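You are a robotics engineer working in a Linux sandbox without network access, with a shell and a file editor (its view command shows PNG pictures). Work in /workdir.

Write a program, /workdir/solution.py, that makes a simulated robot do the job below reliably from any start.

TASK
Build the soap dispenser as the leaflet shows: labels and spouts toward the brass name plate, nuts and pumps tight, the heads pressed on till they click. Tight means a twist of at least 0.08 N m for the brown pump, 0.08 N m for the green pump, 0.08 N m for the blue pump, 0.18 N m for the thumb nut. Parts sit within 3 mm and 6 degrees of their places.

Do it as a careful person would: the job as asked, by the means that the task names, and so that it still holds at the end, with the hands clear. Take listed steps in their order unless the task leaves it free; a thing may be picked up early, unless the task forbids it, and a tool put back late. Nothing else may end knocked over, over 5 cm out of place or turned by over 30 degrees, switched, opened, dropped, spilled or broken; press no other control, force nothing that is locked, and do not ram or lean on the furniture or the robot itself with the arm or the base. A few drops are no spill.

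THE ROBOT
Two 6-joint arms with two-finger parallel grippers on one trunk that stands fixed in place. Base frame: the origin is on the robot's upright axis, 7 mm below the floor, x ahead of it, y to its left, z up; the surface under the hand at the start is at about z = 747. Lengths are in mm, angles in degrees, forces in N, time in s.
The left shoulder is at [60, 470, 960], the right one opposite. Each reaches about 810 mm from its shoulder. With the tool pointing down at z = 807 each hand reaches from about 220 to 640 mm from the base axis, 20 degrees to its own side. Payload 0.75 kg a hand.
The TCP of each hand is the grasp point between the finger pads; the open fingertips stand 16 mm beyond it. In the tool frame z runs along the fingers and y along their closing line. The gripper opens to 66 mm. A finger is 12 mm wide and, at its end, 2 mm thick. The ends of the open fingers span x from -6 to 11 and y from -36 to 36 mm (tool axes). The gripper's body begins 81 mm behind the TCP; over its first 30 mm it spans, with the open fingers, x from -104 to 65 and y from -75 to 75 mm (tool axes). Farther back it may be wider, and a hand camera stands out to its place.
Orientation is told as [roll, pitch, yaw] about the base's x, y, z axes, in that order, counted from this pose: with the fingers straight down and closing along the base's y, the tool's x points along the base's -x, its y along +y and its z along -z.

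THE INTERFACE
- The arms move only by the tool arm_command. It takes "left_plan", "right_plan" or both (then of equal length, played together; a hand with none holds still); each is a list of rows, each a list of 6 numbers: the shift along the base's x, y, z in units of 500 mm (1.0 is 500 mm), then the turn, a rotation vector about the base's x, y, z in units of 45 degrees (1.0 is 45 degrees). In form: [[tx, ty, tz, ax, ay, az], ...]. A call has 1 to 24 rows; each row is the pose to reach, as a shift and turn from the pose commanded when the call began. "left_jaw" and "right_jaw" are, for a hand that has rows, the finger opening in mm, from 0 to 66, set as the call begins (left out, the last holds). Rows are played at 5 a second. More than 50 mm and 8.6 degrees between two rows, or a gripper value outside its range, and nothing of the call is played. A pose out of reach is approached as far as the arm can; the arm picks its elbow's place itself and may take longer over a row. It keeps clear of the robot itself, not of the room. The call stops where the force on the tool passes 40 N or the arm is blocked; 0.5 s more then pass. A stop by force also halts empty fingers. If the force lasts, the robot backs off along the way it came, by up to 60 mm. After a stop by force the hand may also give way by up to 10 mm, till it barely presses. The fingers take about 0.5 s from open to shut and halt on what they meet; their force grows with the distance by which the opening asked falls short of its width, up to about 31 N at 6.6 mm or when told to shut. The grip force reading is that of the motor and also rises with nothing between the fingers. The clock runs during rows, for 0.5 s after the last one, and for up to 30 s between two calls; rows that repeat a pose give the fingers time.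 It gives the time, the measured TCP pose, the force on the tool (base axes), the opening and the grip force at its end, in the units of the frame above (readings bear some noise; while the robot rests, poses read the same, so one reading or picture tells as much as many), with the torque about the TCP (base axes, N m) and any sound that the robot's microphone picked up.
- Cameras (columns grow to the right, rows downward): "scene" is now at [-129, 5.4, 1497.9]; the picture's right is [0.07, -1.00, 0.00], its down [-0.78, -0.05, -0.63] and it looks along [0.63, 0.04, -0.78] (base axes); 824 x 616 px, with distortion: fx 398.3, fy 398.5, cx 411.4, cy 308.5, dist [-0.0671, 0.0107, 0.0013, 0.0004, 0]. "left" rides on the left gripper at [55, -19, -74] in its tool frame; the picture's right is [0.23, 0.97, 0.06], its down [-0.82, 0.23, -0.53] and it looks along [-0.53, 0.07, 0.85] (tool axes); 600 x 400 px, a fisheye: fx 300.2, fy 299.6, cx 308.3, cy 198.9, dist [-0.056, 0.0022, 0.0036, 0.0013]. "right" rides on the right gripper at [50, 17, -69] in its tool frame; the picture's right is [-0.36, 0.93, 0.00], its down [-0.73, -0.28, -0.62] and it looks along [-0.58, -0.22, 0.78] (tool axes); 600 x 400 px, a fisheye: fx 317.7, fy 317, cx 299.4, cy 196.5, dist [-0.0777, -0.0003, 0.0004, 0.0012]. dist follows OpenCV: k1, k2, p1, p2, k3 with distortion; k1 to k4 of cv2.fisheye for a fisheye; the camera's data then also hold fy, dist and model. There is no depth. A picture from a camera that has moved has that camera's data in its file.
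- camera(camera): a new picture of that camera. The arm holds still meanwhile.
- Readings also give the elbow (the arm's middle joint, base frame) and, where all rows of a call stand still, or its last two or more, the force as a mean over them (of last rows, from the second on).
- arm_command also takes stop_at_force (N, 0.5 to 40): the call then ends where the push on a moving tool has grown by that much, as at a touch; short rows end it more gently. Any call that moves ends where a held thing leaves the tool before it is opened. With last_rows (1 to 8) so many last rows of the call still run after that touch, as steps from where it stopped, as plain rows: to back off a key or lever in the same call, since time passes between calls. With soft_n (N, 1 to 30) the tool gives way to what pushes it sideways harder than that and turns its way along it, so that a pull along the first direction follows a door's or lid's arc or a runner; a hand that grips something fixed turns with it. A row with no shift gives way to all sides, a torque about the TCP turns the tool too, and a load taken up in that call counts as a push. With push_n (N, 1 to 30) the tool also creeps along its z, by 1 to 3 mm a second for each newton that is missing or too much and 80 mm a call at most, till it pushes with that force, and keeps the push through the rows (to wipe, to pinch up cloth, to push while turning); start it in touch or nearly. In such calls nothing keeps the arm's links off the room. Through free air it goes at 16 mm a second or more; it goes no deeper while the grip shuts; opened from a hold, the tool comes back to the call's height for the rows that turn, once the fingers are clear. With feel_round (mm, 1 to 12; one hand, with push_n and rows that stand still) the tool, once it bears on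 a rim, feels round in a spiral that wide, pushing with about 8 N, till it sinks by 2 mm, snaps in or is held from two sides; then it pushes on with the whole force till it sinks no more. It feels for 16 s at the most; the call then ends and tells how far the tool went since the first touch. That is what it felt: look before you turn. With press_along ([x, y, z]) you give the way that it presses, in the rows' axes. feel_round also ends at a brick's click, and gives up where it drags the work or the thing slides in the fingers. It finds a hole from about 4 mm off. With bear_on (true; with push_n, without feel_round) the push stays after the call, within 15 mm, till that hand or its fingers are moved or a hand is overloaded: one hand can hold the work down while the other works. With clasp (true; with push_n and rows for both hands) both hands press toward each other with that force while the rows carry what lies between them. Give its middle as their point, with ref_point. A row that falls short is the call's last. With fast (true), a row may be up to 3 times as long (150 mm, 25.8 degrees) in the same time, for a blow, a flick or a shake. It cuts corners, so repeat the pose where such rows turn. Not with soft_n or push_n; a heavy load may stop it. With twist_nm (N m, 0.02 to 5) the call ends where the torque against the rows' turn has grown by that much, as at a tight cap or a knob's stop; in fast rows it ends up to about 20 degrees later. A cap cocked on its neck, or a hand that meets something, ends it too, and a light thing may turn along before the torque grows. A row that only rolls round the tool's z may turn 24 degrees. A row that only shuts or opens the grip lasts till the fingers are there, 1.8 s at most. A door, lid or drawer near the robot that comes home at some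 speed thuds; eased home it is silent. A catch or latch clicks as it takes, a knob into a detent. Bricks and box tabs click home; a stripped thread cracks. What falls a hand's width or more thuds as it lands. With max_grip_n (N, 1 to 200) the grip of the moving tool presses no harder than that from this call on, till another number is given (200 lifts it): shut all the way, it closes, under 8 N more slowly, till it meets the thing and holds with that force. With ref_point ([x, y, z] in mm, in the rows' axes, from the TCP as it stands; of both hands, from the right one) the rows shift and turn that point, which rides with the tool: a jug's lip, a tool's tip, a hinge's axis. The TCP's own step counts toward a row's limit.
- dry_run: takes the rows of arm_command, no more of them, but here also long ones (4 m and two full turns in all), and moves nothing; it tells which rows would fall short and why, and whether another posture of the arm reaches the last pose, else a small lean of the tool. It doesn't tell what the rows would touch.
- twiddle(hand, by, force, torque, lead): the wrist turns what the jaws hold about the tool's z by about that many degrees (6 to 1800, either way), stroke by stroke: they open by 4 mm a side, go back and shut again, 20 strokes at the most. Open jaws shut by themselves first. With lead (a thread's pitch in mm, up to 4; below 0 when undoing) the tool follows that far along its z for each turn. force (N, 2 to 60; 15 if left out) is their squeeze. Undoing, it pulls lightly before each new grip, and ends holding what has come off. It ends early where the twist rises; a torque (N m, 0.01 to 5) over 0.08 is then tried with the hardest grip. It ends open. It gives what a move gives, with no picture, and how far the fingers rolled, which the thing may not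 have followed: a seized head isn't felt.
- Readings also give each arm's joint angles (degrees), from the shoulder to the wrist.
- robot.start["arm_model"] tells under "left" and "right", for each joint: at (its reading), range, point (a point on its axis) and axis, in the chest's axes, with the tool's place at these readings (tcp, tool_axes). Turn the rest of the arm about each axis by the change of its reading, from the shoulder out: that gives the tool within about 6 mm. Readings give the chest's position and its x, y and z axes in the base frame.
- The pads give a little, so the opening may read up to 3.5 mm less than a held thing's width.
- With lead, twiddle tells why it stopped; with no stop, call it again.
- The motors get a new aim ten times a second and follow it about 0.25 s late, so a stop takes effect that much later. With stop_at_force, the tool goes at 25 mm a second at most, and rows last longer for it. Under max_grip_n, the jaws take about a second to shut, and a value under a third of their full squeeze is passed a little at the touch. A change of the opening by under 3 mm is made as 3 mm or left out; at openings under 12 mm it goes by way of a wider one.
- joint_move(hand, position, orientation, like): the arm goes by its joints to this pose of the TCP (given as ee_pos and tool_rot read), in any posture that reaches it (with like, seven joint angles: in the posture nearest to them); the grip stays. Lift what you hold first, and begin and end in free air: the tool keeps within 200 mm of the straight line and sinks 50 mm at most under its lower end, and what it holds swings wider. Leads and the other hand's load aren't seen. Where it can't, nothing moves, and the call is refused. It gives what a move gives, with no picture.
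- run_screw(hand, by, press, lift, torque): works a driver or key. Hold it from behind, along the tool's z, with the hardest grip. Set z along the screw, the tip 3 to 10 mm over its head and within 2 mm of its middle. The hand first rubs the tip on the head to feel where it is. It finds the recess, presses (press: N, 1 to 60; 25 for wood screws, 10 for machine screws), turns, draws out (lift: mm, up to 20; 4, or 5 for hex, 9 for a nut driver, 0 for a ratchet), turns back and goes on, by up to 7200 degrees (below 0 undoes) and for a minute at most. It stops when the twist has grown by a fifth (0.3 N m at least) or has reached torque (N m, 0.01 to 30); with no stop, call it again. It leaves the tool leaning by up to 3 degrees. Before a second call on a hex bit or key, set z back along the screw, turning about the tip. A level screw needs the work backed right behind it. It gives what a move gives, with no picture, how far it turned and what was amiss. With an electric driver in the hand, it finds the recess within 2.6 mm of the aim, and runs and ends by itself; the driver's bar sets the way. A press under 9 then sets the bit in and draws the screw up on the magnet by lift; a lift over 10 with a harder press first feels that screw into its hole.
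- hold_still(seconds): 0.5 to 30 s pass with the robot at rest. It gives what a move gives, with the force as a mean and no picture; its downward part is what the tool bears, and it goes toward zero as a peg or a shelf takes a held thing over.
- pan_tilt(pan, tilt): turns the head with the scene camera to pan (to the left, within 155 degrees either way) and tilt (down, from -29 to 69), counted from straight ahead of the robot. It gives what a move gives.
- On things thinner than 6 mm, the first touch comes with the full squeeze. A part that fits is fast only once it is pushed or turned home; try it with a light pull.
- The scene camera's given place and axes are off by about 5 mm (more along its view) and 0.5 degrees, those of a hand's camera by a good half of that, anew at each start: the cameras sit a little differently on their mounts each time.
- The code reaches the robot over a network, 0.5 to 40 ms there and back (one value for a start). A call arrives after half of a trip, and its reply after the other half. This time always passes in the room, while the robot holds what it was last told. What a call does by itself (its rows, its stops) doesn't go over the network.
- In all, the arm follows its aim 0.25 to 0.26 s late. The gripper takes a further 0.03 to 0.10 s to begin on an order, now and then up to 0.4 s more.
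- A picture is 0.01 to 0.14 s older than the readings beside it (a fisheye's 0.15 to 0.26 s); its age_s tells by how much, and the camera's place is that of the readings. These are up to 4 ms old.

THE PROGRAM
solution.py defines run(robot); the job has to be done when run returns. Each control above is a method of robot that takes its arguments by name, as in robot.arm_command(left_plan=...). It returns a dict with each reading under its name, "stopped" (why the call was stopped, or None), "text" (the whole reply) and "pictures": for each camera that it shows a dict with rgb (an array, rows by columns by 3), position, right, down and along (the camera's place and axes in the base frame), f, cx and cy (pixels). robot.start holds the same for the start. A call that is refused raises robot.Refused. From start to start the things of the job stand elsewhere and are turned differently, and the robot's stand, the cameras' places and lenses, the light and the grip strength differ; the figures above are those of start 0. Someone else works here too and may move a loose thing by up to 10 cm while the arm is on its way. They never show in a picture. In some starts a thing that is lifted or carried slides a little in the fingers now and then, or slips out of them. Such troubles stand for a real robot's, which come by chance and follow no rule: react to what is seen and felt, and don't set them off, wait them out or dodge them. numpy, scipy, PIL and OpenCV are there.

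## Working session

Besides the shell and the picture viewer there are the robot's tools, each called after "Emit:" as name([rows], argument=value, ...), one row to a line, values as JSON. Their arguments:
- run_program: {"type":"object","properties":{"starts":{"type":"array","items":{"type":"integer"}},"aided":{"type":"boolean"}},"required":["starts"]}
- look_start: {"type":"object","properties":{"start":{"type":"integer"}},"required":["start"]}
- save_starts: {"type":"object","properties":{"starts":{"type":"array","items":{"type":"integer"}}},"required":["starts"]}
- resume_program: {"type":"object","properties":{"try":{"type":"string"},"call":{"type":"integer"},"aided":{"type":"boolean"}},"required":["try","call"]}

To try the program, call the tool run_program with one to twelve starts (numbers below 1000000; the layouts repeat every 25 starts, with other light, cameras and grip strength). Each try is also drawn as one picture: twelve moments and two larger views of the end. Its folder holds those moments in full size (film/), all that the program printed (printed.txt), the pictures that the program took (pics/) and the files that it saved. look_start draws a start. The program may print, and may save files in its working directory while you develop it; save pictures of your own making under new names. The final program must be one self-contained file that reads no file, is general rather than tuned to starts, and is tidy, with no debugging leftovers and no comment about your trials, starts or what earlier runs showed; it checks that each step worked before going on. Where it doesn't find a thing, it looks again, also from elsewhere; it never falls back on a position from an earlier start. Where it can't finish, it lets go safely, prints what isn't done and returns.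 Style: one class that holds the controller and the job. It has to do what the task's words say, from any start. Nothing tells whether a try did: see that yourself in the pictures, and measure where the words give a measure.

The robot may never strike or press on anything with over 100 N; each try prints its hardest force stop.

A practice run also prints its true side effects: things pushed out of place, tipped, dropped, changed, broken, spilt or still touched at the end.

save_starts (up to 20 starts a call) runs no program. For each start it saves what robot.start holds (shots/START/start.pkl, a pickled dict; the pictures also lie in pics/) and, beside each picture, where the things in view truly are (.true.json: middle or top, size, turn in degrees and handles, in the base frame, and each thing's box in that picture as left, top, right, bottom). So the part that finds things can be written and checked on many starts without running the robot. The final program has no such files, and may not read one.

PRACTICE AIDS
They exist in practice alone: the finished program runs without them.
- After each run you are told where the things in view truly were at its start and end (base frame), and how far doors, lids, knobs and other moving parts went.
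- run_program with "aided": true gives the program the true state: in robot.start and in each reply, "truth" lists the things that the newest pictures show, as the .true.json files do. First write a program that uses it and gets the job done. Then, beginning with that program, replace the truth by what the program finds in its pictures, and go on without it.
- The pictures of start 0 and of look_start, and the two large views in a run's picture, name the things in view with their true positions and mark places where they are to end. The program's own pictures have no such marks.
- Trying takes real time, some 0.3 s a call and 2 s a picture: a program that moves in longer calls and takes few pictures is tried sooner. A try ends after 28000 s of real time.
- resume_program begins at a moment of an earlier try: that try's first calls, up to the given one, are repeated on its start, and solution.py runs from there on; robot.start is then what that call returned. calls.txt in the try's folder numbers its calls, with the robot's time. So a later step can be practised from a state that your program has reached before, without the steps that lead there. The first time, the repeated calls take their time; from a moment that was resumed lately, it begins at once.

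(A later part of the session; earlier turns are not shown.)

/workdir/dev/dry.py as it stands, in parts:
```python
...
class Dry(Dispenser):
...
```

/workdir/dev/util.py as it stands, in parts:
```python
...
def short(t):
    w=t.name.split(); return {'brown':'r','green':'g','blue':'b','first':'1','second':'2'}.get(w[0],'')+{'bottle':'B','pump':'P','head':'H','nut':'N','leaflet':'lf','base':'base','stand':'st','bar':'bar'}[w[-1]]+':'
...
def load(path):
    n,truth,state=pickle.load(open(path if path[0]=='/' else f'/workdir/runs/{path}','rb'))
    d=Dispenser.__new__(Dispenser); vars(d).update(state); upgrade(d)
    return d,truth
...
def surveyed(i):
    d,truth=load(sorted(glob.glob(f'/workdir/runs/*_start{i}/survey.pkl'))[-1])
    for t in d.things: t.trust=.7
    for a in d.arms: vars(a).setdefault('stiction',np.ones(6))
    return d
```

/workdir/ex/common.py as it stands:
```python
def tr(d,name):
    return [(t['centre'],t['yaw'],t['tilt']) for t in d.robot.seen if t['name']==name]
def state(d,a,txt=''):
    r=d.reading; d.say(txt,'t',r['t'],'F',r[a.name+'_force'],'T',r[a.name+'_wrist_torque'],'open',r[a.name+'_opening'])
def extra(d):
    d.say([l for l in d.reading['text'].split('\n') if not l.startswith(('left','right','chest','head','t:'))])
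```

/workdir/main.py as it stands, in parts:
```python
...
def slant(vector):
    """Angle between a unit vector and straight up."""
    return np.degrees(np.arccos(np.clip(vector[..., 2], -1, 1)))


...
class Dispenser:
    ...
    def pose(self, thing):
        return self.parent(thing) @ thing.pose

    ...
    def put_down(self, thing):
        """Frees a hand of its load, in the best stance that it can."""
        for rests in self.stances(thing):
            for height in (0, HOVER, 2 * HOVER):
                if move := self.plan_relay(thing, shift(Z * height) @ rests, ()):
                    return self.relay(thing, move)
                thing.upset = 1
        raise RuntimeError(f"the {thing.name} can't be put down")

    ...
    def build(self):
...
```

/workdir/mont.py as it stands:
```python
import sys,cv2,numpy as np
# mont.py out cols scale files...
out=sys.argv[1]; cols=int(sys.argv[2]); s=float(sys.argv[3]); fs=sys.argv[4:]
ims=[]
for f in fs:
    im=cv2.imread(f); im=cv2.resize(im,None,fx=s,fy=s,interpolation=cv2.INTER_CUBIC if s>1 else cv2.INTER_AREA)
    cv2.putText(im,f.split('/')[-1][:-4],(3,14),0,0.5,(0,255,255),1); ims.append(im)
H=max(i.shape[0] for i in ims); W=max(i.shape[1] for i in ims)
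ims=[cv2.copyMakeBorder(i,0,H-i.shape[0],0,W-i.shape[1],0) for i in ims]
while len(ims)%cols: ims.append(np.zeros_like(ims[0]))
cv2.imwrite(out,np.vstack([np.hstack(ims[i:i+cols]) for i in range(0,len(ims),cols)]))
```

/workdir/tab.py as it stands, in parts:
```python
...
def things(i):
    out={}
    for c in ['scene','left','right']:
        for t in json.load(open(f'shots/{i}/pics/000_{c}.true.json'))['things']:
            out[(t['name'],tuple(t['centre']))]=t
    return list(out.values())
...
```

View /workdir/v/a.png

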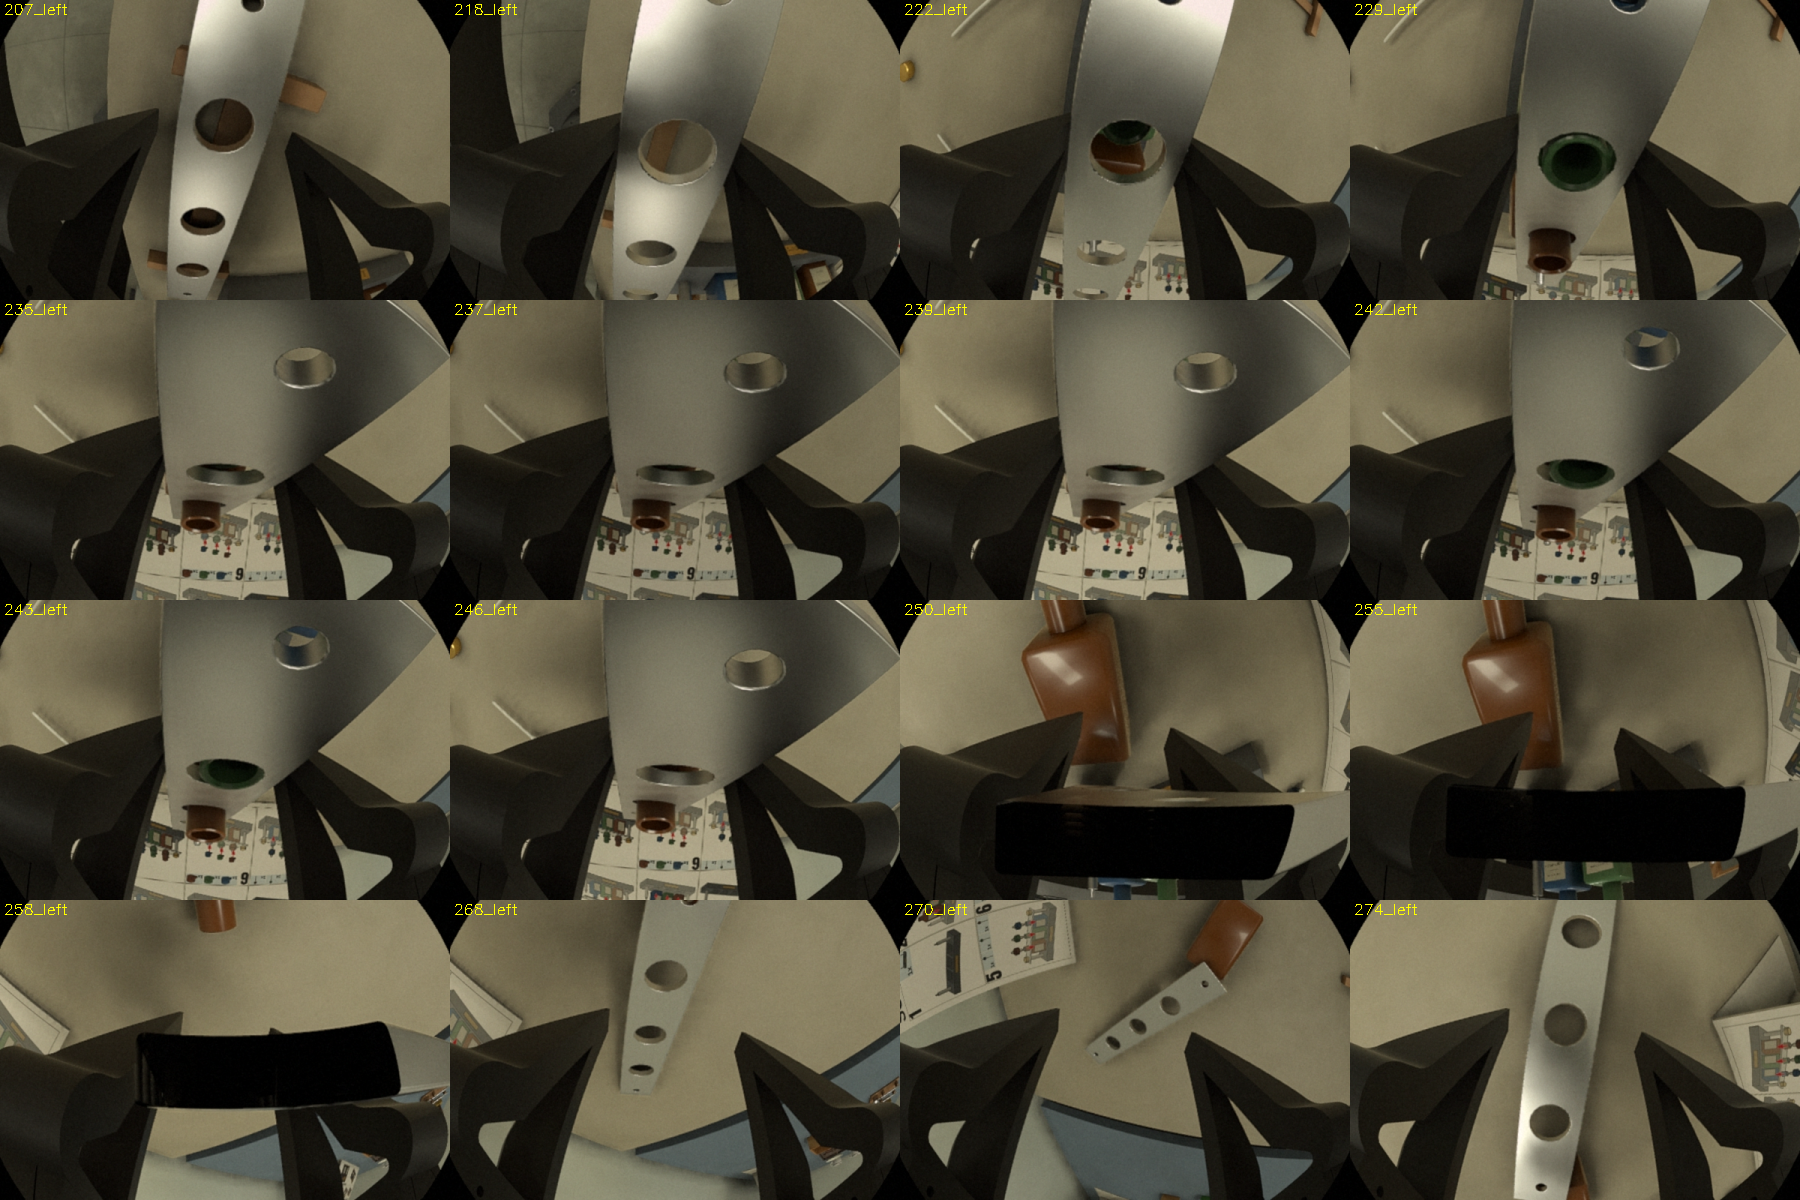

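View /workdir/v/b.png

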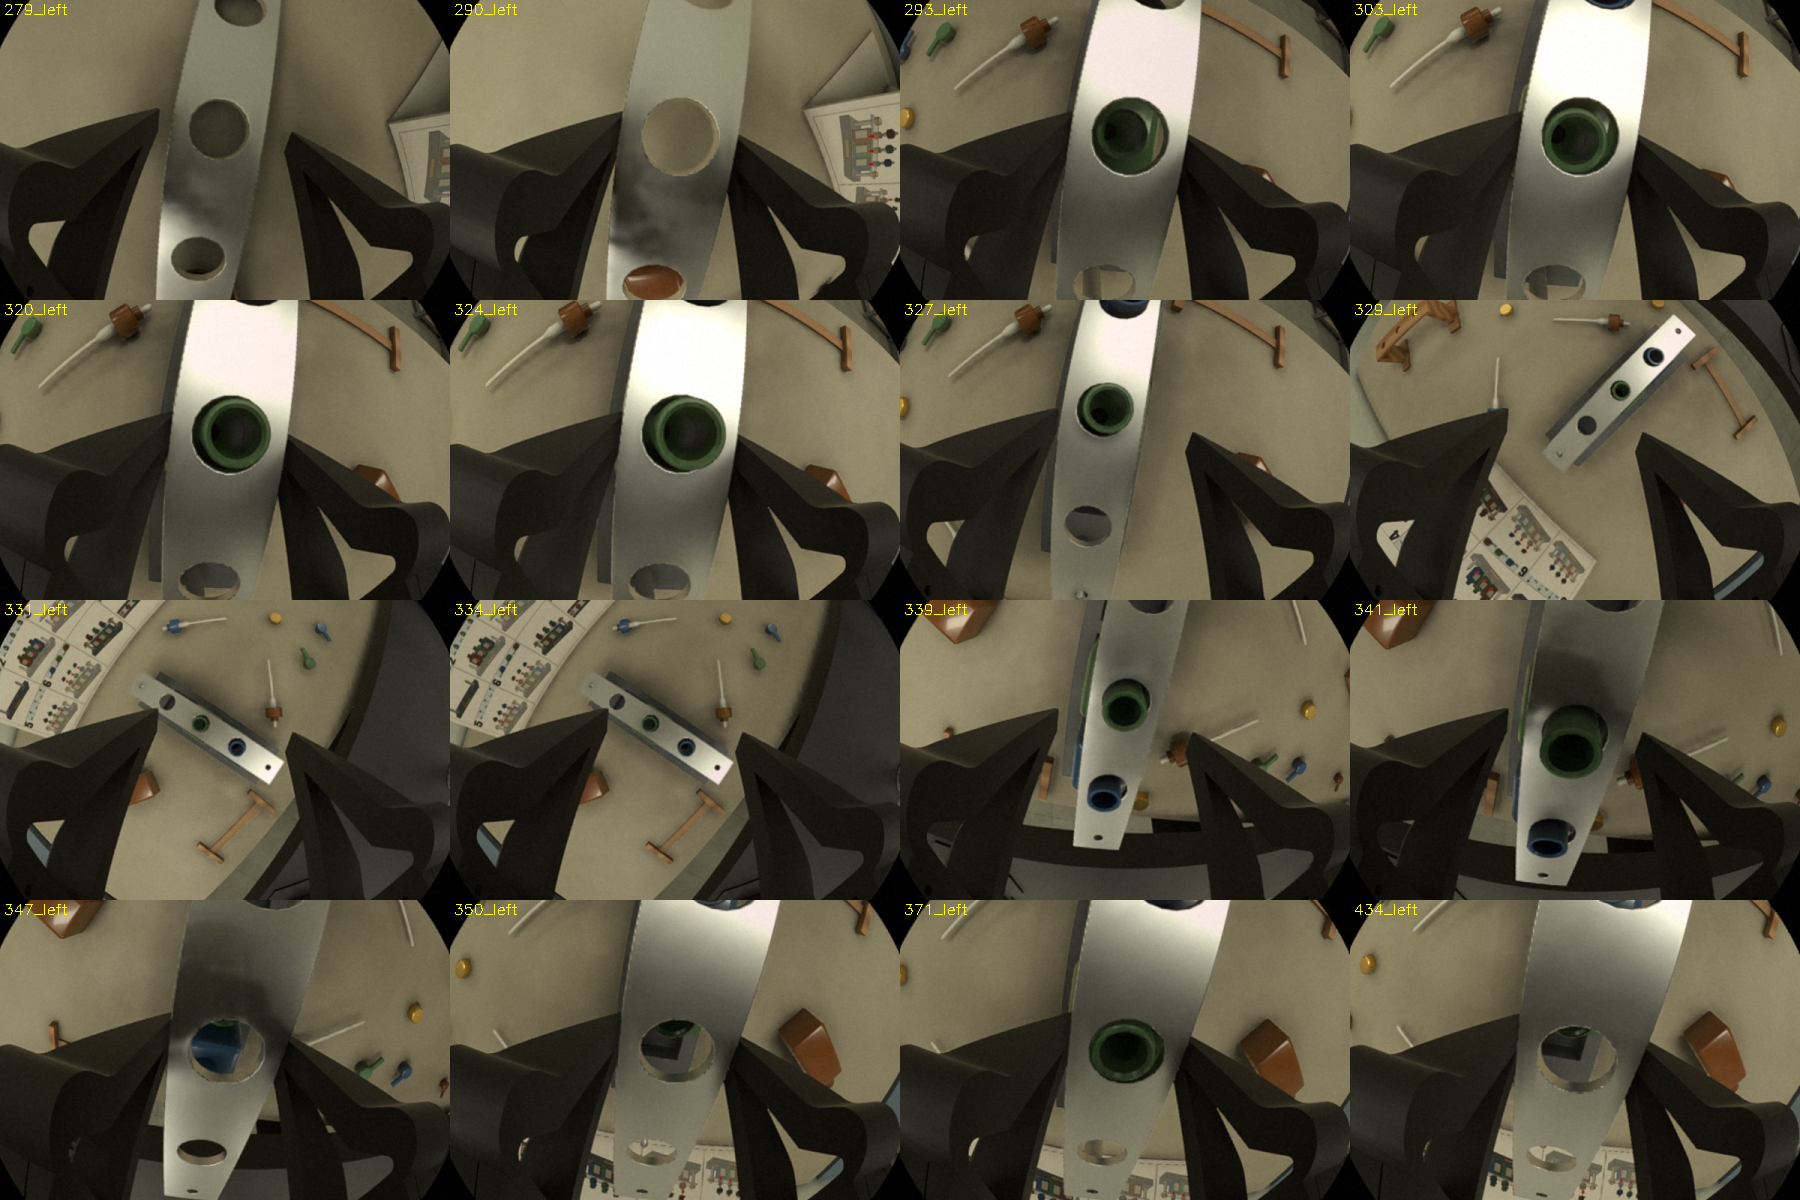

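```bash
cd /workdir && P=runs/056_start184/pics; python mont.py v/a.png 3 1 $(for n in 218 222 223 225 227 229 231 233 235; do echo $P/${n}_left.png; done); sed -n 186,216p runs/056_start184/calls.txt | tr '\n' ';'; for n in 222 223 225 227 229 231 233 235 237 239 242 243 246; do python -c "
import json,sys; p=json.load(open('$P/${n}_left.json')); print($n,p['position'],p['along'])"; done; cat $P/229_left.json; cat mk.sh; ls ex; cat ex/cock.py
```

```text
186 331.3 s camera;187 335.5 s arm_command;188 338.6 s arm_command;189 338.6 s camera;190 339.1 s camera;191 340.8 s arm_command;192 340.8 s camera;193 342.6 s arm_command;194 342.6 s camera;195 344.9 s arm_command;196 344.9 s camera;197 347.5 s arm_command;198 347.5 s camera;199 349.8 s arm_command;200 349.8 s camera;201 351.6 s arm_command;202 351.6 s camera;203 353.1 s arm_command;204 353.1 s camera;205 354.6 s arm_command;206 354.6 s camera;207 356.6 s arm_command;208 356.6 s camera;209 357.6 s camera;210 359.6 s arm_command;211 361.0 s arm_command;212 361.0 s camera;213 367.6 s arm_command;214 370.8 s arm_command;215 374.4 s arm_command;216 374.4 s camera;222 [381.9, 200.0, 972.7] [0.5004, 0.0962, -0.8605]
223 [381.9, 200.0, 972.7] [0.5004, 0.0962, -0.8605]
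225 [383.7, 199.1, 966.1] [0.5237, 0.0827, -0.8478]
227 [380.0, 201.7, 959.7] [0.5162, 0.0883, -0.8519]
229 [380.0, 201.9, 942.8] [0.5063, 0.097, -0.8569]
231 [377.7, 202.4, 957.4] [0.5007, 0.1017, -0.8596]
233 [361.8, 205.4, 946.3] [0.731, 0.079, -0.6777]
235 [361.3, 205.6, 935.3] [0.737, 0.0769, -0.6715]
237 [361.8, 205.2, 934.1] [0.7403, 0.0732, -0.6683]
239 [361.4, 205.1, 934.0] [0.7423, 0.0715, -0.6663]
242 [361.1, 203.5, 925.3] [0.7412, 0.0689, -0.6677]
243 [361.0, 203.5, 925.2] [0.7411, 0.069, -0.6678]
246 [360.5, 204.3, 952.6] [0.7397, 0.0643, -0.6699]
{"position": [380.0, 201.9, 942.8], "right": [-0.0821, 0.9946, 0.0641], "down": [0.8584, 0.0379, 0.5115], "along": [0.5063, 0.097, -0.8569], "f": 320.3, "cx": 297.6, "cy": 203.2, "fy": 319.7, "dist": [-0.0826, 0.0094, 0.0015, 0.0008], "model": "fisheye", "age_s": 0.189}#!/bin/bash
# mk.sh experiment.py [checkpoint.pkl]
cd /workdir && ./build.sh && { sed '/^def run(robot):/,$d' main.py; cat dev/wrap.py; echo "RESUME = '$2'"; cat ex/common.py $1; } > solution.py && python -m py_compile solution.py
[ -n "$2" ] && python -c "import pickle;print('call',pickle.load(open('$2','rb'))[0])"
true
cock.py
common.py
drops.py
e1.py
e10.py
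e11.py
e12.py
e13.py
e2.py
e3.py
e4.py
e5.py
e6.py
e7.py
e8.py
e9.py
job.py
one.py
roll.py
survey.py
turn.py
# practice only: the bar is released cocked once, some parts are turned over first
LIMITS[:] = [25, 4200]
_line_up, _sink = Dev.line_up, Dev.sink
def line_up(d, arm, gate, offset):
    t = arm.load
    if t is d.bar and gate is t.fitting.gates[1] and not hasattr(d, 'good_seat'):
        d.good_seat = t.seat; x = d.dice.choice(POSTS)
        t.seat = t.seat @ shift(X * x) @ turn(Z, d.dice.choice((-.8, .8))) @ shift(-X * x); d.say('COCK', x)
    _line_up(d, arm, gate, offset)
def sink(d, arm, gate, offset):
    t = arm.load; r = _sink(d, arm, gate, offset)
    if t is d.bar and getattr(d, 'good_seat', None) is not None:
        t.seat, d.good_seat = d.good_seat, None; d.say('COCK sink said', r); return True
    return r
Dev.line_up, Dev.sink = line_up, sink
def topple(d, t, *chain):
    for rests in chain:
        d.read_mark(t)
        for k in range(3):
            spots, costs = d.free_spots(t, shift(Z * HOVER) @ rests, d.reserved)
            move = d.plan(t, spots, t.grips, costs)
            if move: break
        else: return d.say('TOPPLE none', t.name)
        t.upset = 1; d.relay(t, move); d.find(t); d.say('TOPPLED', t.name, t.pose[:3, 3], t.pose[:3, 2])
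def experiment(d):
    if not hasattr(d, 'dice'):
        d.dice = np.random.default_rng(int(abs(d.reading['left_ee_pos'][0]) * 10 + abs(d.reading['left_force'][0]) * 1000))
        d.attempt(d.survey); d.attempt(d.place_base); d.toppled = []
    for p in d.parts:
        if p.done or (p.support and not p.support.done) or (p.kind == 'nut' and not d.bar.done): continue
        if p.name in ('blue bottle', 'second nut', 'blue head') and p.name not in d.toppled:
            d.toppled.append(p.name); d.current = p
            chain = dict(bottle=[p.rests[-1] @ p.twins], nut=[p.rests[1:], p.rests[0] @ p.twins[1:]], head=[p.rests[1:3], p.rests[3:]])[p.kind]
            try: topple(d, p, *chain)
            except RuntimeError as e: d.say('TOPPLE trouble', e); d.attempt(d.recover)
        t0 = d.reading['t']
        ok = d.attempt(d.install, p); d.say('RESULT', p.name, 'ok' if ok and p.done else 'FAIL', int(d.reading['t'] - t0))
        if not ok: d.attempt(d.recover)
    for step in (d.recover, d.overview, d.restore_stand, d.overview): d.attempt(step)
    d.verdict()
```

View /workdir/v/a.png

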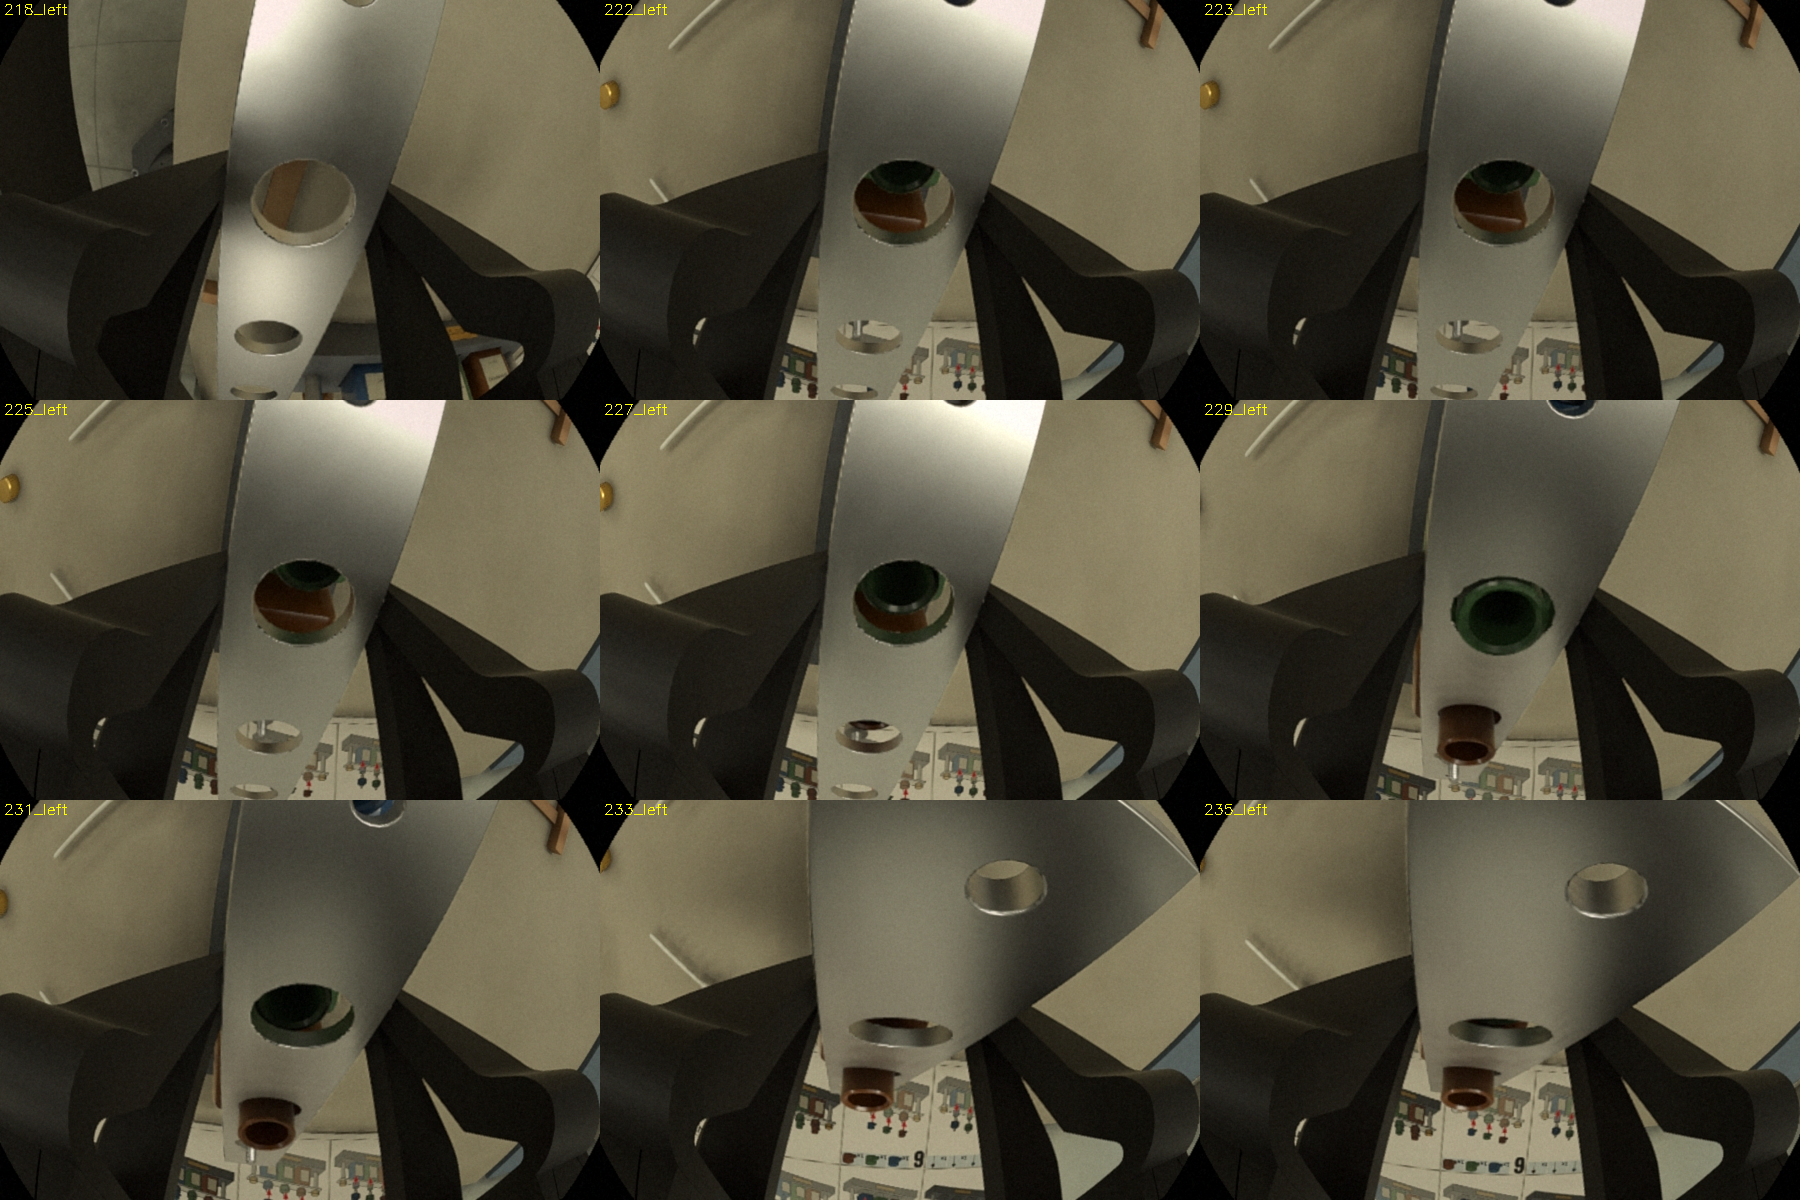

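```bash
cd /workdir && cat rt; cat dev/wrap.py | cut -c1-260; cat ex/common.py | cut -c1-200; cat ex/job.py; grep -n "self.note" src/*.py | cut -c1-170
```

```text
#!/bin/bash
# rt runs.. : retries at the gates by kind
for r in "$@"; do for d in runs/${r}_*; do awk -v r=$(basename $d) '/BEGIN/{k=$4; b[k]++} /pulled/{n[k]++} END{for(k in b) print k, b[k], n[k]+0, r}' $d/dev.txt; done; done | awk '{b[$1]+=$2; n[$1]+=$3; if($3) l[$1]=l[$1]" "substr($4,2,2)"_"substr($4,10)":"$3} END{for(k in b) print k, b[k], n[k], l[k]}'


# ---- development wrapper (not part of the final program)
import sys, pickle, time, os, traceback
sys.path.insert(0, '/workdir/dev')
np.set_printoptions(precision=1, suppress=True, linewidth=200)


LIMITS = [14, 3300]


class Counter:
    def __init__(s, robot, n=0):
        s.r, s.n, s.start, s.Refused, s.truth, s.log = robot, n, robot.start, robot.Refused, {}, []
        s.keep(robot.start)

    def keep(s, o):
        s.seen = o.get('truth', [])
        for t in s.seen:
            key = t['name']
            if 'nut' in key:
                old = [k for k in s.truth if 'nut' in k]
                old.sort(key=lambda k: length(np.subtract(s.truth[k]['centre'], t['centre'])))
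                key = 'nut%d' % len(old) if not old or (len(old) < 2 and length(np.subtract(s.truth[old[0]]['centre'], t['centre'])) > 20) else old[0]
            s.truth[key] = t

    def __getattr__(s, name):
        if name.startswith('__'): raise AttributeError(name)
        def f(**k):
            o = getattr(s.r, name)(**k); s.n += 1; s.keep(o)
            s.log.append((s.n, name, {a: b for a, b in k.items()}, {a: b for a, b in o.items() if a != 'pictures'}))
            if o.get('stopped'): print(f'[{s.n}] {name} stopped:', o['stopped'])
            snd = [l for l in o.get('text', '').split('\n') if 'sound' in l or 'heard' in l]
            if snd: print(f'[{s.n}]', *snd)
            return o
        return f


class Dev(Dispenser):
    def say(s, *a):
        print(f'[{s.robot.n}]', *[np.round(x, 1) if isinstance(x, (float, np.floating)) else x for x in a])

    def note(s, w, *a):
        import util
        if w == 'look':
            v = a[0]; nm = v.arm.name if v.arm else 'scene'
            os.makedirs('o', exist_ok=True)
            cv2.imwrite(f'o/{s.robot.n:04d}.jpg', util.overlay(s, v, 1.5), [cv2.IMWRITE_JPEG_QUALITY, 85])
            pickle.dump((s.robot.n, nm, v.pose, {t.name: s.pose(t) for t in s.known()}, [(s.tool(a), s.opening(a)) for a in s.arms], (v.arm.camera if v.arm else s.scene).tint, s.deck_contrast), open('looks.pkl', 'ab'))
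            s.say(nm, ' '.join(f"{util.short(t)}{'?' * (not t.trust)}{t.fit * 100:.0f}" for t in s.known() if t.fit or not t.trust))
        elif w == 'seek':
            if a[2] > .4: s.say('  seek', a[0].name, a[1][:3, 3].round(), (100 * np.array(a[2:])).astype(int))
        elif w == 'begin':
            nm = util.short(a[0])[:-1]
            if not s.mishaps: s.say('BEGIN', a[0].name, 't', s.reading['t']); s.save(nm + 'x' * os.path.exists(nm + '.pkl'))
        elif w == 'trouble':
            s.troubles = getattr(s, 'troubles', 0) + 1; assert s.troubles < LIMITS[0] and s.reading['t'] < LIMITS[1]
            s.say('TROUBLE', ' < '.join(f.name for f in traceback.extract_tb(sys.exc_info()[2])[:0:-1])); s.save(f'trouble{s.robot.n}')
        elif w == 'jump':
            s.say('  jump', a[0].name, np.array(a[2:]))
        else:
            s.say(w, *[x.name if hasattr(x, 'name') else x for x in a])
            t = a[0] if w == 'seated' else ([x.load for x in s.arms if x.load] + [None])[0] if w in ('sunk', 'pressed', 'line') else None
            if t and s.robot.truth: s.say('   truly', s.truly(t))

    def report(s):
        import util
        m, med, E = util.compare(s, list(s.robot.truth.values()))
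        s.say('errors', m, 'median', med, ' '.join(f'{util.short(t)}{e}' for t, e in E if abs(e).max() > 2.5))

    def truly(s, t):
        import util
        T = list(s.robot.truth.values()); B = util.true_pose([u for u in T if 'base' in u['name']][0])
        B[:3, :3] = s.base.pose[:3, :3] if length(gap(B, s.base.pose)[3:]) < 1.5 else B[:3, :3]
        c = [u for u in T + s.robot.seen if util.kind_of(u['name']) == t.kind and util.colour_of(u['name']) in (None, t.paint)]
        u = min(c, key=lambda u: length(util.true_pose(u)[:3, 3] - s.pose(t)[:3, 3]))
        g = gap(invert(B) @ util.true_pose(u), t.seat); m = {'nut': 1e-9, 'pump': 1e-9, 'bar': 180}.get(t.kind, 360)
        return np.r_[g[:3], u['tilt'], (g[5] + m / 2) % m - m / 2]

    def verdict(s):
        import util
        E = [(t, s.truly(t)) for t in s.parts if t.mounted]
        s.say('VERDICT', sum(t.done for t in s.parts), 'done', 'worst', np.max([[length(e[:3]), length(e[3:])] for t, e in E] + [[0, 0]], 0), ' '.join(f'{util.short(t)}{e}' for t, e in E if length(e[:3]) > 2.2 or length(e[3:]) > 3.5))

    def save(s, name):
        r, s.robot = s.robot, None
        rd, s.reading = s.reading, {k: v for k, v in s.reading.items() if k not in ('pictures', 'truth')}
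        kept = [(t, t.grips) for t in s.things]; images = [(a.view, a.view.image) for a in s.arms]
        views = [t.views for t in s.things]
        for t in s.things: t.grips, t.views = None, []
        for v, im in images: v.image = np.zeros(im.shape[:2] + (0,))
        pickle.dump((r.n, r.truth, vars(s)), open(f'{name}.pkl', 'wb'))
        for (t, g), v in zip(kept, views): t.grips, t.views = g, v
        s.robot, s.reading = r, rd
        s.say('checkpoint', name)


def run(robot):
    t0 = time.time(); out, sys.stdout = sys.stdout, open('dev.txt', 'w', buffering=1)
    if RESUME:
        n, truth, state = pickle.load(open(RESUME, 'rb'))
        d = Dev.__new__(Dev); vars(d).update(state); d.robot = Counter(robot, n); d.robot.truth = truth
        import util; util.upgrade(d)
    else:
        d = Dev(Counter(robot)); pickle.dump(robot.start, open('start.pkl', 'wb'))
    try:
        experiment(d)
    except Exception:
        traceback.print_exc(file=sys.stdout); d.save('crash')
    pickle.dump(d.robot.log, open('log.pkl', 'wb'))
    print('calls', d.robot.n, 'real', round(time.time() - t0), 'sim', d.reading['t'], 'cpu', round(time.process_time())); sys.stdout = out
def tr(d,name):
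    return [(t['centre'],t['yaw'],t['tilt']) for t in d.robot.seen if t['name']==name]
def state(d,a,txt=''):
    r=d.reading; d.say(txt,'t',r['t'],'F',r[a.name+'_force'],'T',r[a.name+'_wrist_torque'],'open',r[a.name+'_opening'])
def extra(d):
    d.say([l for l in d.reading['text'].split('\n') if not l.startswith(('left','right','chest','head','t:'))])
def experiment(d):
    if d.home is not None: d.__class__ = type('R', (Dev,), dict(survey=lambda s: 0))
    if any(p.mounted for p in d.parts):
        d.assemble()
        for step in (d.recover, d.overview, d.restore_stand, d.overview): d.attempt(step)
    else: d.build()
    if d.robot.truth: d.verdict()
src/55_seeing.py:81:        self.note("look", view)
src/55_seeing.py:125:            self.note("slid", arm.load, np.average(offsets ** 2, weights=weights) ** 0.5)
src/55_seeing.py:143:                self.note("jump", thing, sighting.pose, pull @ doubt @ pull, *miss)
src/55_seeing.py:148:                self.note("odd", thing, int(20 * surprise))
src/55_seeing.py:205:            self.note("seek", thing, pose, sighting.fit, sighting.share, sighting.worth, overlap,
src/70_handling.py:207:        self.note("move", thing, arm, move.cost, move.goal[:3, 3], grip.width,
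src/70_handling.py:222:        self.note("gripped", thing, self.opening(arm), gap(held, invert(grip.pose)))
src/80_job.py:87:            self.note("site", drag.handle, drag.step, drag.cost, self.stretch(self.base.pose))
src/80_job.py:138:            self.note("stray", stray)
src/80_job.py:152:            self.note("line", np.r_[sideways, height], self.miss(thing, gate.tips.mean(0)))
src/80_job.py:177:        self.note("sunk", np.r_[sideways, height], self.miss(thing), self.reading[f"{arm.name}_force"])
src/80_job.py:188:            self.note("push", force, self.reading[f"{arm.name}_force"], self.tool(arm)[:3, 3])
src/80_job.py:200:        self.note("pulled", gap(self.tool(arm), before), self.reading[f"{arm.name}_force"])
src/80_job.py:262:        self.note("twists", (1000 * np.array(twists)).astype(int), arm.joints[5])
src/80_job.py:284:            self.note("stroke", height, arm.joints[5], stopped, self.miss(thing), self.opening(arm))
src/80_job.py:340:        self.note("seated", thing, self.miss(thing), int(100 * thing.fit), int(100 * thing.trust))
src/80_job.py:345:        self.note("begin", thing)
src/80_job.py:418:                self.note("trouble")
```

```bash
cd /workdir && ./rt 045 046 047 048 049 050 051 052 053 055 2>/dev/null | cut -c1-400; for d in runs/04[4-9]_* runs/05[0-35]_*; do [ -f $d/dev.txt ] && awk -v r=$(basename $d) '/BEGIN/{k=$4} k=="bar"&&/sunk/{s=$0; getline t} k=="bar"&&/pulled/{print r, s, t}' $d/dev.txt; done | tr -s ' ' | cut -c1-170 | head -30
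```

```text
nut 92 11  45_113:1 45_115:1 45_120:1 47_137:1 53_152:4 53_156:1 53_157:1 55_182:1
pump 146 35  45_115:6 45_118:1 45_120:1 47_127:1 47_130:1 47_131:5 47_135:2 47_138:4 47_139:3 49_141:2 49_143:1 49_147:1 49_148:1 53_157:3 53_159:1 55_174:1 55_176:1
bottle 156 18  45_101:1 45_115:1 45_118:1 47_130:1 47_131:5 47_137:1 49_146:2 49_149:1 49_151:1 53_155:2 55_176:1 55_178:1
head 143 6  45_101:1 47_129:1 49_141:1 55_178:1 55_180:2
bar 57 35  45_101:6 45_107:1 45_109:3 45_113:3 45_115:1 45_118:4 45_124:1 47_129:6 47_130:1 47_137:1 49_146:1 49_147:2 53_158:1 55_172:1 55_173:1 55_179:1 55_182:1
044_start92 [268] sunk [ 0.72 0.38 13.53 -0.4 -0.33 0.2 ] [7.3, -10.2, 3.9] [268] truly [-2.05 0.38 14.5 1. 0.44]
044_start96 [313] sunk [ 0.88 -0.47 14.04 -0.18 -0.02 0.14] [3.3, -6.9, 14.1] [313] truly [-1.82 0.42 14.5 1. -0.24]
044_start96 [370] sunk [ 0.16 0.04 14.43 -0.33 -0.08 0.06] [7.5, -13.7, 4.3] [370] truly [-1.86 -0.53 14.51 1. -0.27]
044_start96 [379] sunk [ 0.45 -0.9 16.25 -7.91 -1.69 -0.19] [-6.2, 12.7, 6.0] [379] truly [ 0.3 0.1 17.5 8. -0.26]
045_start101 [526] sunk [0.97 0.87] [ 0.56 -0.53 14.26 -0.34 -0.54 0.19] [1.4, -1.4, 15.9] [526] truly [ 2.9 -0.63 13.5 0. -0.41]
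045_start101 [534] sunk [1.05 0.18] [-0.39 -0.95 14.23 -0.15 -0.21 -0.01] [1.9, -1.7, 14.4] [534] truly [ 3.32 -1.95 13.5 0. -0.46]
045_start101 [542] sunk [2.33 0.08] [ 1.54 -0.57 13.67 -0.41 -0.19 -0.43] [0.4, 0.7, 12.6] [542] truly [ 4.19 -0.14 13.51 0. -0.48]
045_start101 [560] sunk [ 2.8 -0.03] [-2.24 1.51 9.75 1.9 1.4 0.18] [0.5, -0.5, 2.0] [560] truly [ 0.15 -1.49 8.5 3. 0.54]
045_start101 [581] sunk [ 2.17 -2.31] [ 1.2 -1.55 12.08 0.02 0.08 -0.31] [-1.9, 5.2, 13.7] [581] truly [10.38 -0.91 13.53 0. -0.45]
045_start101 [599] sunk [ 3.09 -1.03] [-2.52 0.65 13.36 -0.07 0.02 0.31] [-0.4, -0.6, 11.5] [599] truly [-3.07 -6.29 13.5 1. 3. ]
045_start107 [338] sunk [0.88 0.8 ] [ 0.38 0.63 14.69 0.15 -0.84 0.08] [-0.2, 2.5, 10.0] [338] truly [ 2.43 0.02 14.5 0. 0.25]
045_start109 [357] sunk [2.62 7.31] [ 1.98 -0.12 24.53 1.65 -8.45 -0.06] [-0.1, 0.9, 11.5] [357] truly [ 0.76 0.99 24.5 9. 0.94]
045_start109 [380] sunk [ 1.17 -2.04] [ 0.1 -0.36 12.19 -0.23 0.09 -0.39] [4.9, -3.4, 13.0] [380] truly [ 1.88 1.59 13.5 1. -0. ]
045_start109 [394] sunk [ 1.01 -1.71] [ 0.38 -0.66 12.47 -0.21 -0.21 -0.12] [1.2, 0.3, 10.5] [394] truly [ 1.12 2.73 13.5 1. 1.02]
045_start113 [337] sunk [0.99 1.77] [-0.14 -0.06 18.3 -4.61 8.02 -0.01] [1.4, -1.8, -1.9] [337] truly [61.09 0.37 8.66 9. 0.3 ]
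045_start113 [355] sunk [1.47 1.08] [-0.63 -1.08 22.49 -2.39 4.06 -0.03] [-1.7, 1.6, 1.4] [355] truly [61.91 -0.16 15.68 6. 0.31]
045_start113 [376] sunk [1.3 2.69] [ 0.31 0.36 19.15 -4.59 8.11 -0.02] [2.0, -2.7, 1.5] [376] truly [62.45 0.76 8.67 9. 0.35]
045_start115 [305] sunk [3.16 0.03] [ 1.06 -2.84 26.51 -0.74 -0.51 0.12] [-4.7, 7.7, 10.2] [305] truly [-1.48 -3.75 26.5 0. -0.3 ]
045_start118 [452] sunk [ 1.6 -1.41] [ 0.02 -1.59 24.69 -0.34 -0.19 0.01] [9.5, -16.3, -2.6] [452] truly [-0.48 -1.28 24.5 0. 0.13]
045_start118 [482] sunk [3.34 2.02] [ 0.22 -3.27 14.39 -0.97 -0.43 -0.16] [3.2, -4.7, 12.1] [482] truly [ 3.64 -1.39 14.5 0. 0.09]
045_start118 [492] sunk [2.52 0.41] [ 1.77 0.4 12.75 1.1 0.05 -0.35] [2.5, -1.4, 9.0] [492] truly [ 0.35 1.63 12.51 1. -0.92]
045_start118 [513] sunk [7.96 0.17] [ 1.1 -7.85 14.33 -0.15 -0.11 -0.11] [9.5, -15.3, -2.7] [513] truly [ 5.56 -1.95 14.51 0. 0.09]
045_start124 [325] sunk [ 0.35 -3.1 ] [ 0.27 0.12 23.18 -0.31 -0.14 0.07] [6.6, -20.9, -4.1] [325] truly [ 0.8 -0.84 23.5 1. -0.08]
047_start129 [326] sunk [ 0.79 -0.18] [-0.52 -0.47 13.99 -0.26 -0.22 0.07] [-4.6, 6.4, 11.1] [326] truly [-2.26 -0.86 13.5 0. 0.87]
047_start129 [336] sunk [ 2.86 -0.3 ] [ 1.15 -2.28 13.67 -0.39 -0.35 0.15] [-0.5, -0.5, 9.2] [336] truly [-0.78 -3.26 13.49 0. 0.8 ]
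047_start129 [350] sunk [ 2.41 -1.07] [ 2.05 -0.79 10.45 -0.76 1.34 0.16] [-0.2, 0.0, 2.2] [350] truly [ 0.55 -1.53 10.5 2. 0.82]
047_start129 [358] sunk [ 1.04 -0.65] [-0.47 -0.86 13.68 -0.25 -0.14 0.04] [2.8, -3.2, 12.3] [358] truly [-2.39 -0.91 13.49 0. 0.82]
047_start129 [370] sunk [ 3.23 -0.42] [ 1.89 2.4 10.31 0.56 -1.78 -0.1 ] [-1.5, 3.0, 2.7] [370] truly [ 1.17 1.4 10.51 2. 0.78]
047_start129 [382] sunk [ 2.72 -0.52] [-0.52 -2.27 13.93 -0.27 -0.08 -0.21] [1.4, -0.8, 12.6] [382] truly [-3.79 -2.66 13.49 0. 0.55]
047_start130 [422] sunk [ 1.32 -1.54] [ 0.66 -0.95 12.12 -0.44 -0.48 -0.12] [0.5, -0.9, 2.2] [422] truly [ 0. 0.56 12.5 2. 0.02]
```

```bash
cd /workdir && export OMP_NUM_THREADS=1 OPENBLAS_NUM_THREADS=1; cat > dev/t84.py <<'E'
"""can every part be put down from over its seat?"""
from dry import *
import copy as C, io, contextlib
class P(Dry):
    def fetch(s,t):
        arm=Dry.fetch(s,t)
        if t.kind in KINDS and t.name.split()[0] in('lock','blue','second'):
            r,s.robot=s.robot,None; G=[u.grips for u in s.things]
            for u in s.things: u.grips=None
            res=''
            for k in range(3):
                d=C.deepcopy(s); d.__class__=Dry; d.mishaps=k+1; d.random=np.random.default_rng(k)
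                for u,g in zip(d.things,G): u.grips=g
                try: d.put_down(d.things[s.things.index(t) if 0 else [u.name for u in s.things].index(t.name)]); res+='+'
                except RuntimeError as e: res+='-' if 'put down' in str(e) else '?'
                if res=='+': break
            for u,g in zip(s.things,G): u.grips=g
            s.robot=r; s.res.append(short(t)+res+(f'(tilt {slant(-arm.grip.pose[:3,2]):.0f})' if res!='+' else ''))
            if t.kind==KINDS[-1]: raise StopIteration
        return arm
KINDS=sys.argv[1].split(',')
for i in map(int,sys.argv[2:]):
    d=surveyed(i); d.__class__=P; d.out=[]; d.res=[]; d.looks=d.rows=d.moves=0; d.robot=Record(Refused=KeyError)
    for t in [d.base]+d.bottles: t.votes[0]+=1000
    with contextlib.redirect_stdout(io.StringIO()):
        try: d.build()
        except StopIteration: pass
    print(i,*d.res,end=' | ',flush=True)
E
(timeout 550 python dev/t84.py bottle,bar,nut,pump,head $(seq 0 2 24) > /tmp/a.txt 2>&1 & timeout 550 python dev/t84.py bottle,bar,nut,pump,head $(seq 1 2 24) > /tmp/b.txt 2>&1; wait); cat /tmp/a.txt /tmp/b.txt | sed 's/ [a-zA-Z0-9]*:+//g'
```

```text
0 | 2 | 4 | 6 | 8 | 10 | 12 | 14 | 16 | 18 | 20 | 22 | 24 | 1 | 3 | 5 | 7 | 9 | 11 | 13 | 15 | 17 | 19 | 21 | 23 | 
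```

```bash
cd /workdir && export OMP_NUM_THREADS=1 OPENBLAS_NUM_THREADS=1; sed -i 's/^        if t.kind in KINDS and/        if t.kind=="bar": t.pose=t.pose@shift(Z*float(os.environ.get("DEEP",0)))\n        if t.kind in KINDS and/' dev/t84.py; DEEP=6 python dev/t84.py bar 9 10; echo; grep -n "def draw_back" -A12 src/80_job.py; grep -n "def install" -A10 src/80_job.py
```

```text
9 bar:---(tilt 9) | 10 bar:+ | 
195:    def draw_back(self, arm, gate):
196-        """Lifts the load out of a gate, and tells whether it came. A caught nut doesn't."""
197-        before, nut = self.tool(arm), arm.load.kind == "nut"
198-        lift = 11 if nut else 8 + max(gate.entry - self.miss(arm.load)[2], 0)
199-        self.play(arm, self.line(arm, shift(lift * Z) @ before, 3))
200-        self.note("pulled", gap(self.tool(arm), before), self.reading[f"{arm.name}_force"])
201-        caught = nut and length(gap(self.tool(arm), before)[:3] * (0.7, 0.7, 1)) < 3.5
202-        if caught:
203-            self.push(arm, arm.joints, 0)
204-        return not caught
205-
206-    def mount(self, thing):
207-        """Puts a part on its seat. Further tries vary the aim where the camera is least sure."""
343:    def install(self, thing):
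344-        self.current = thing
345-        self.note("begin", thing)
346-        self.find(self.base)
347-        if self.stretch(self.base.pose) > 599:
348-            self.place_base()
349-        if thing.mounted and not self.present(thing):
350-            self.lose(thing)
351-        in_place = self.engaged if thing.fitting.rest else self.seated
352-        if not thing.mounted or not (thing.fast or in_place(thing)):
353-            self.mount(thing)
```

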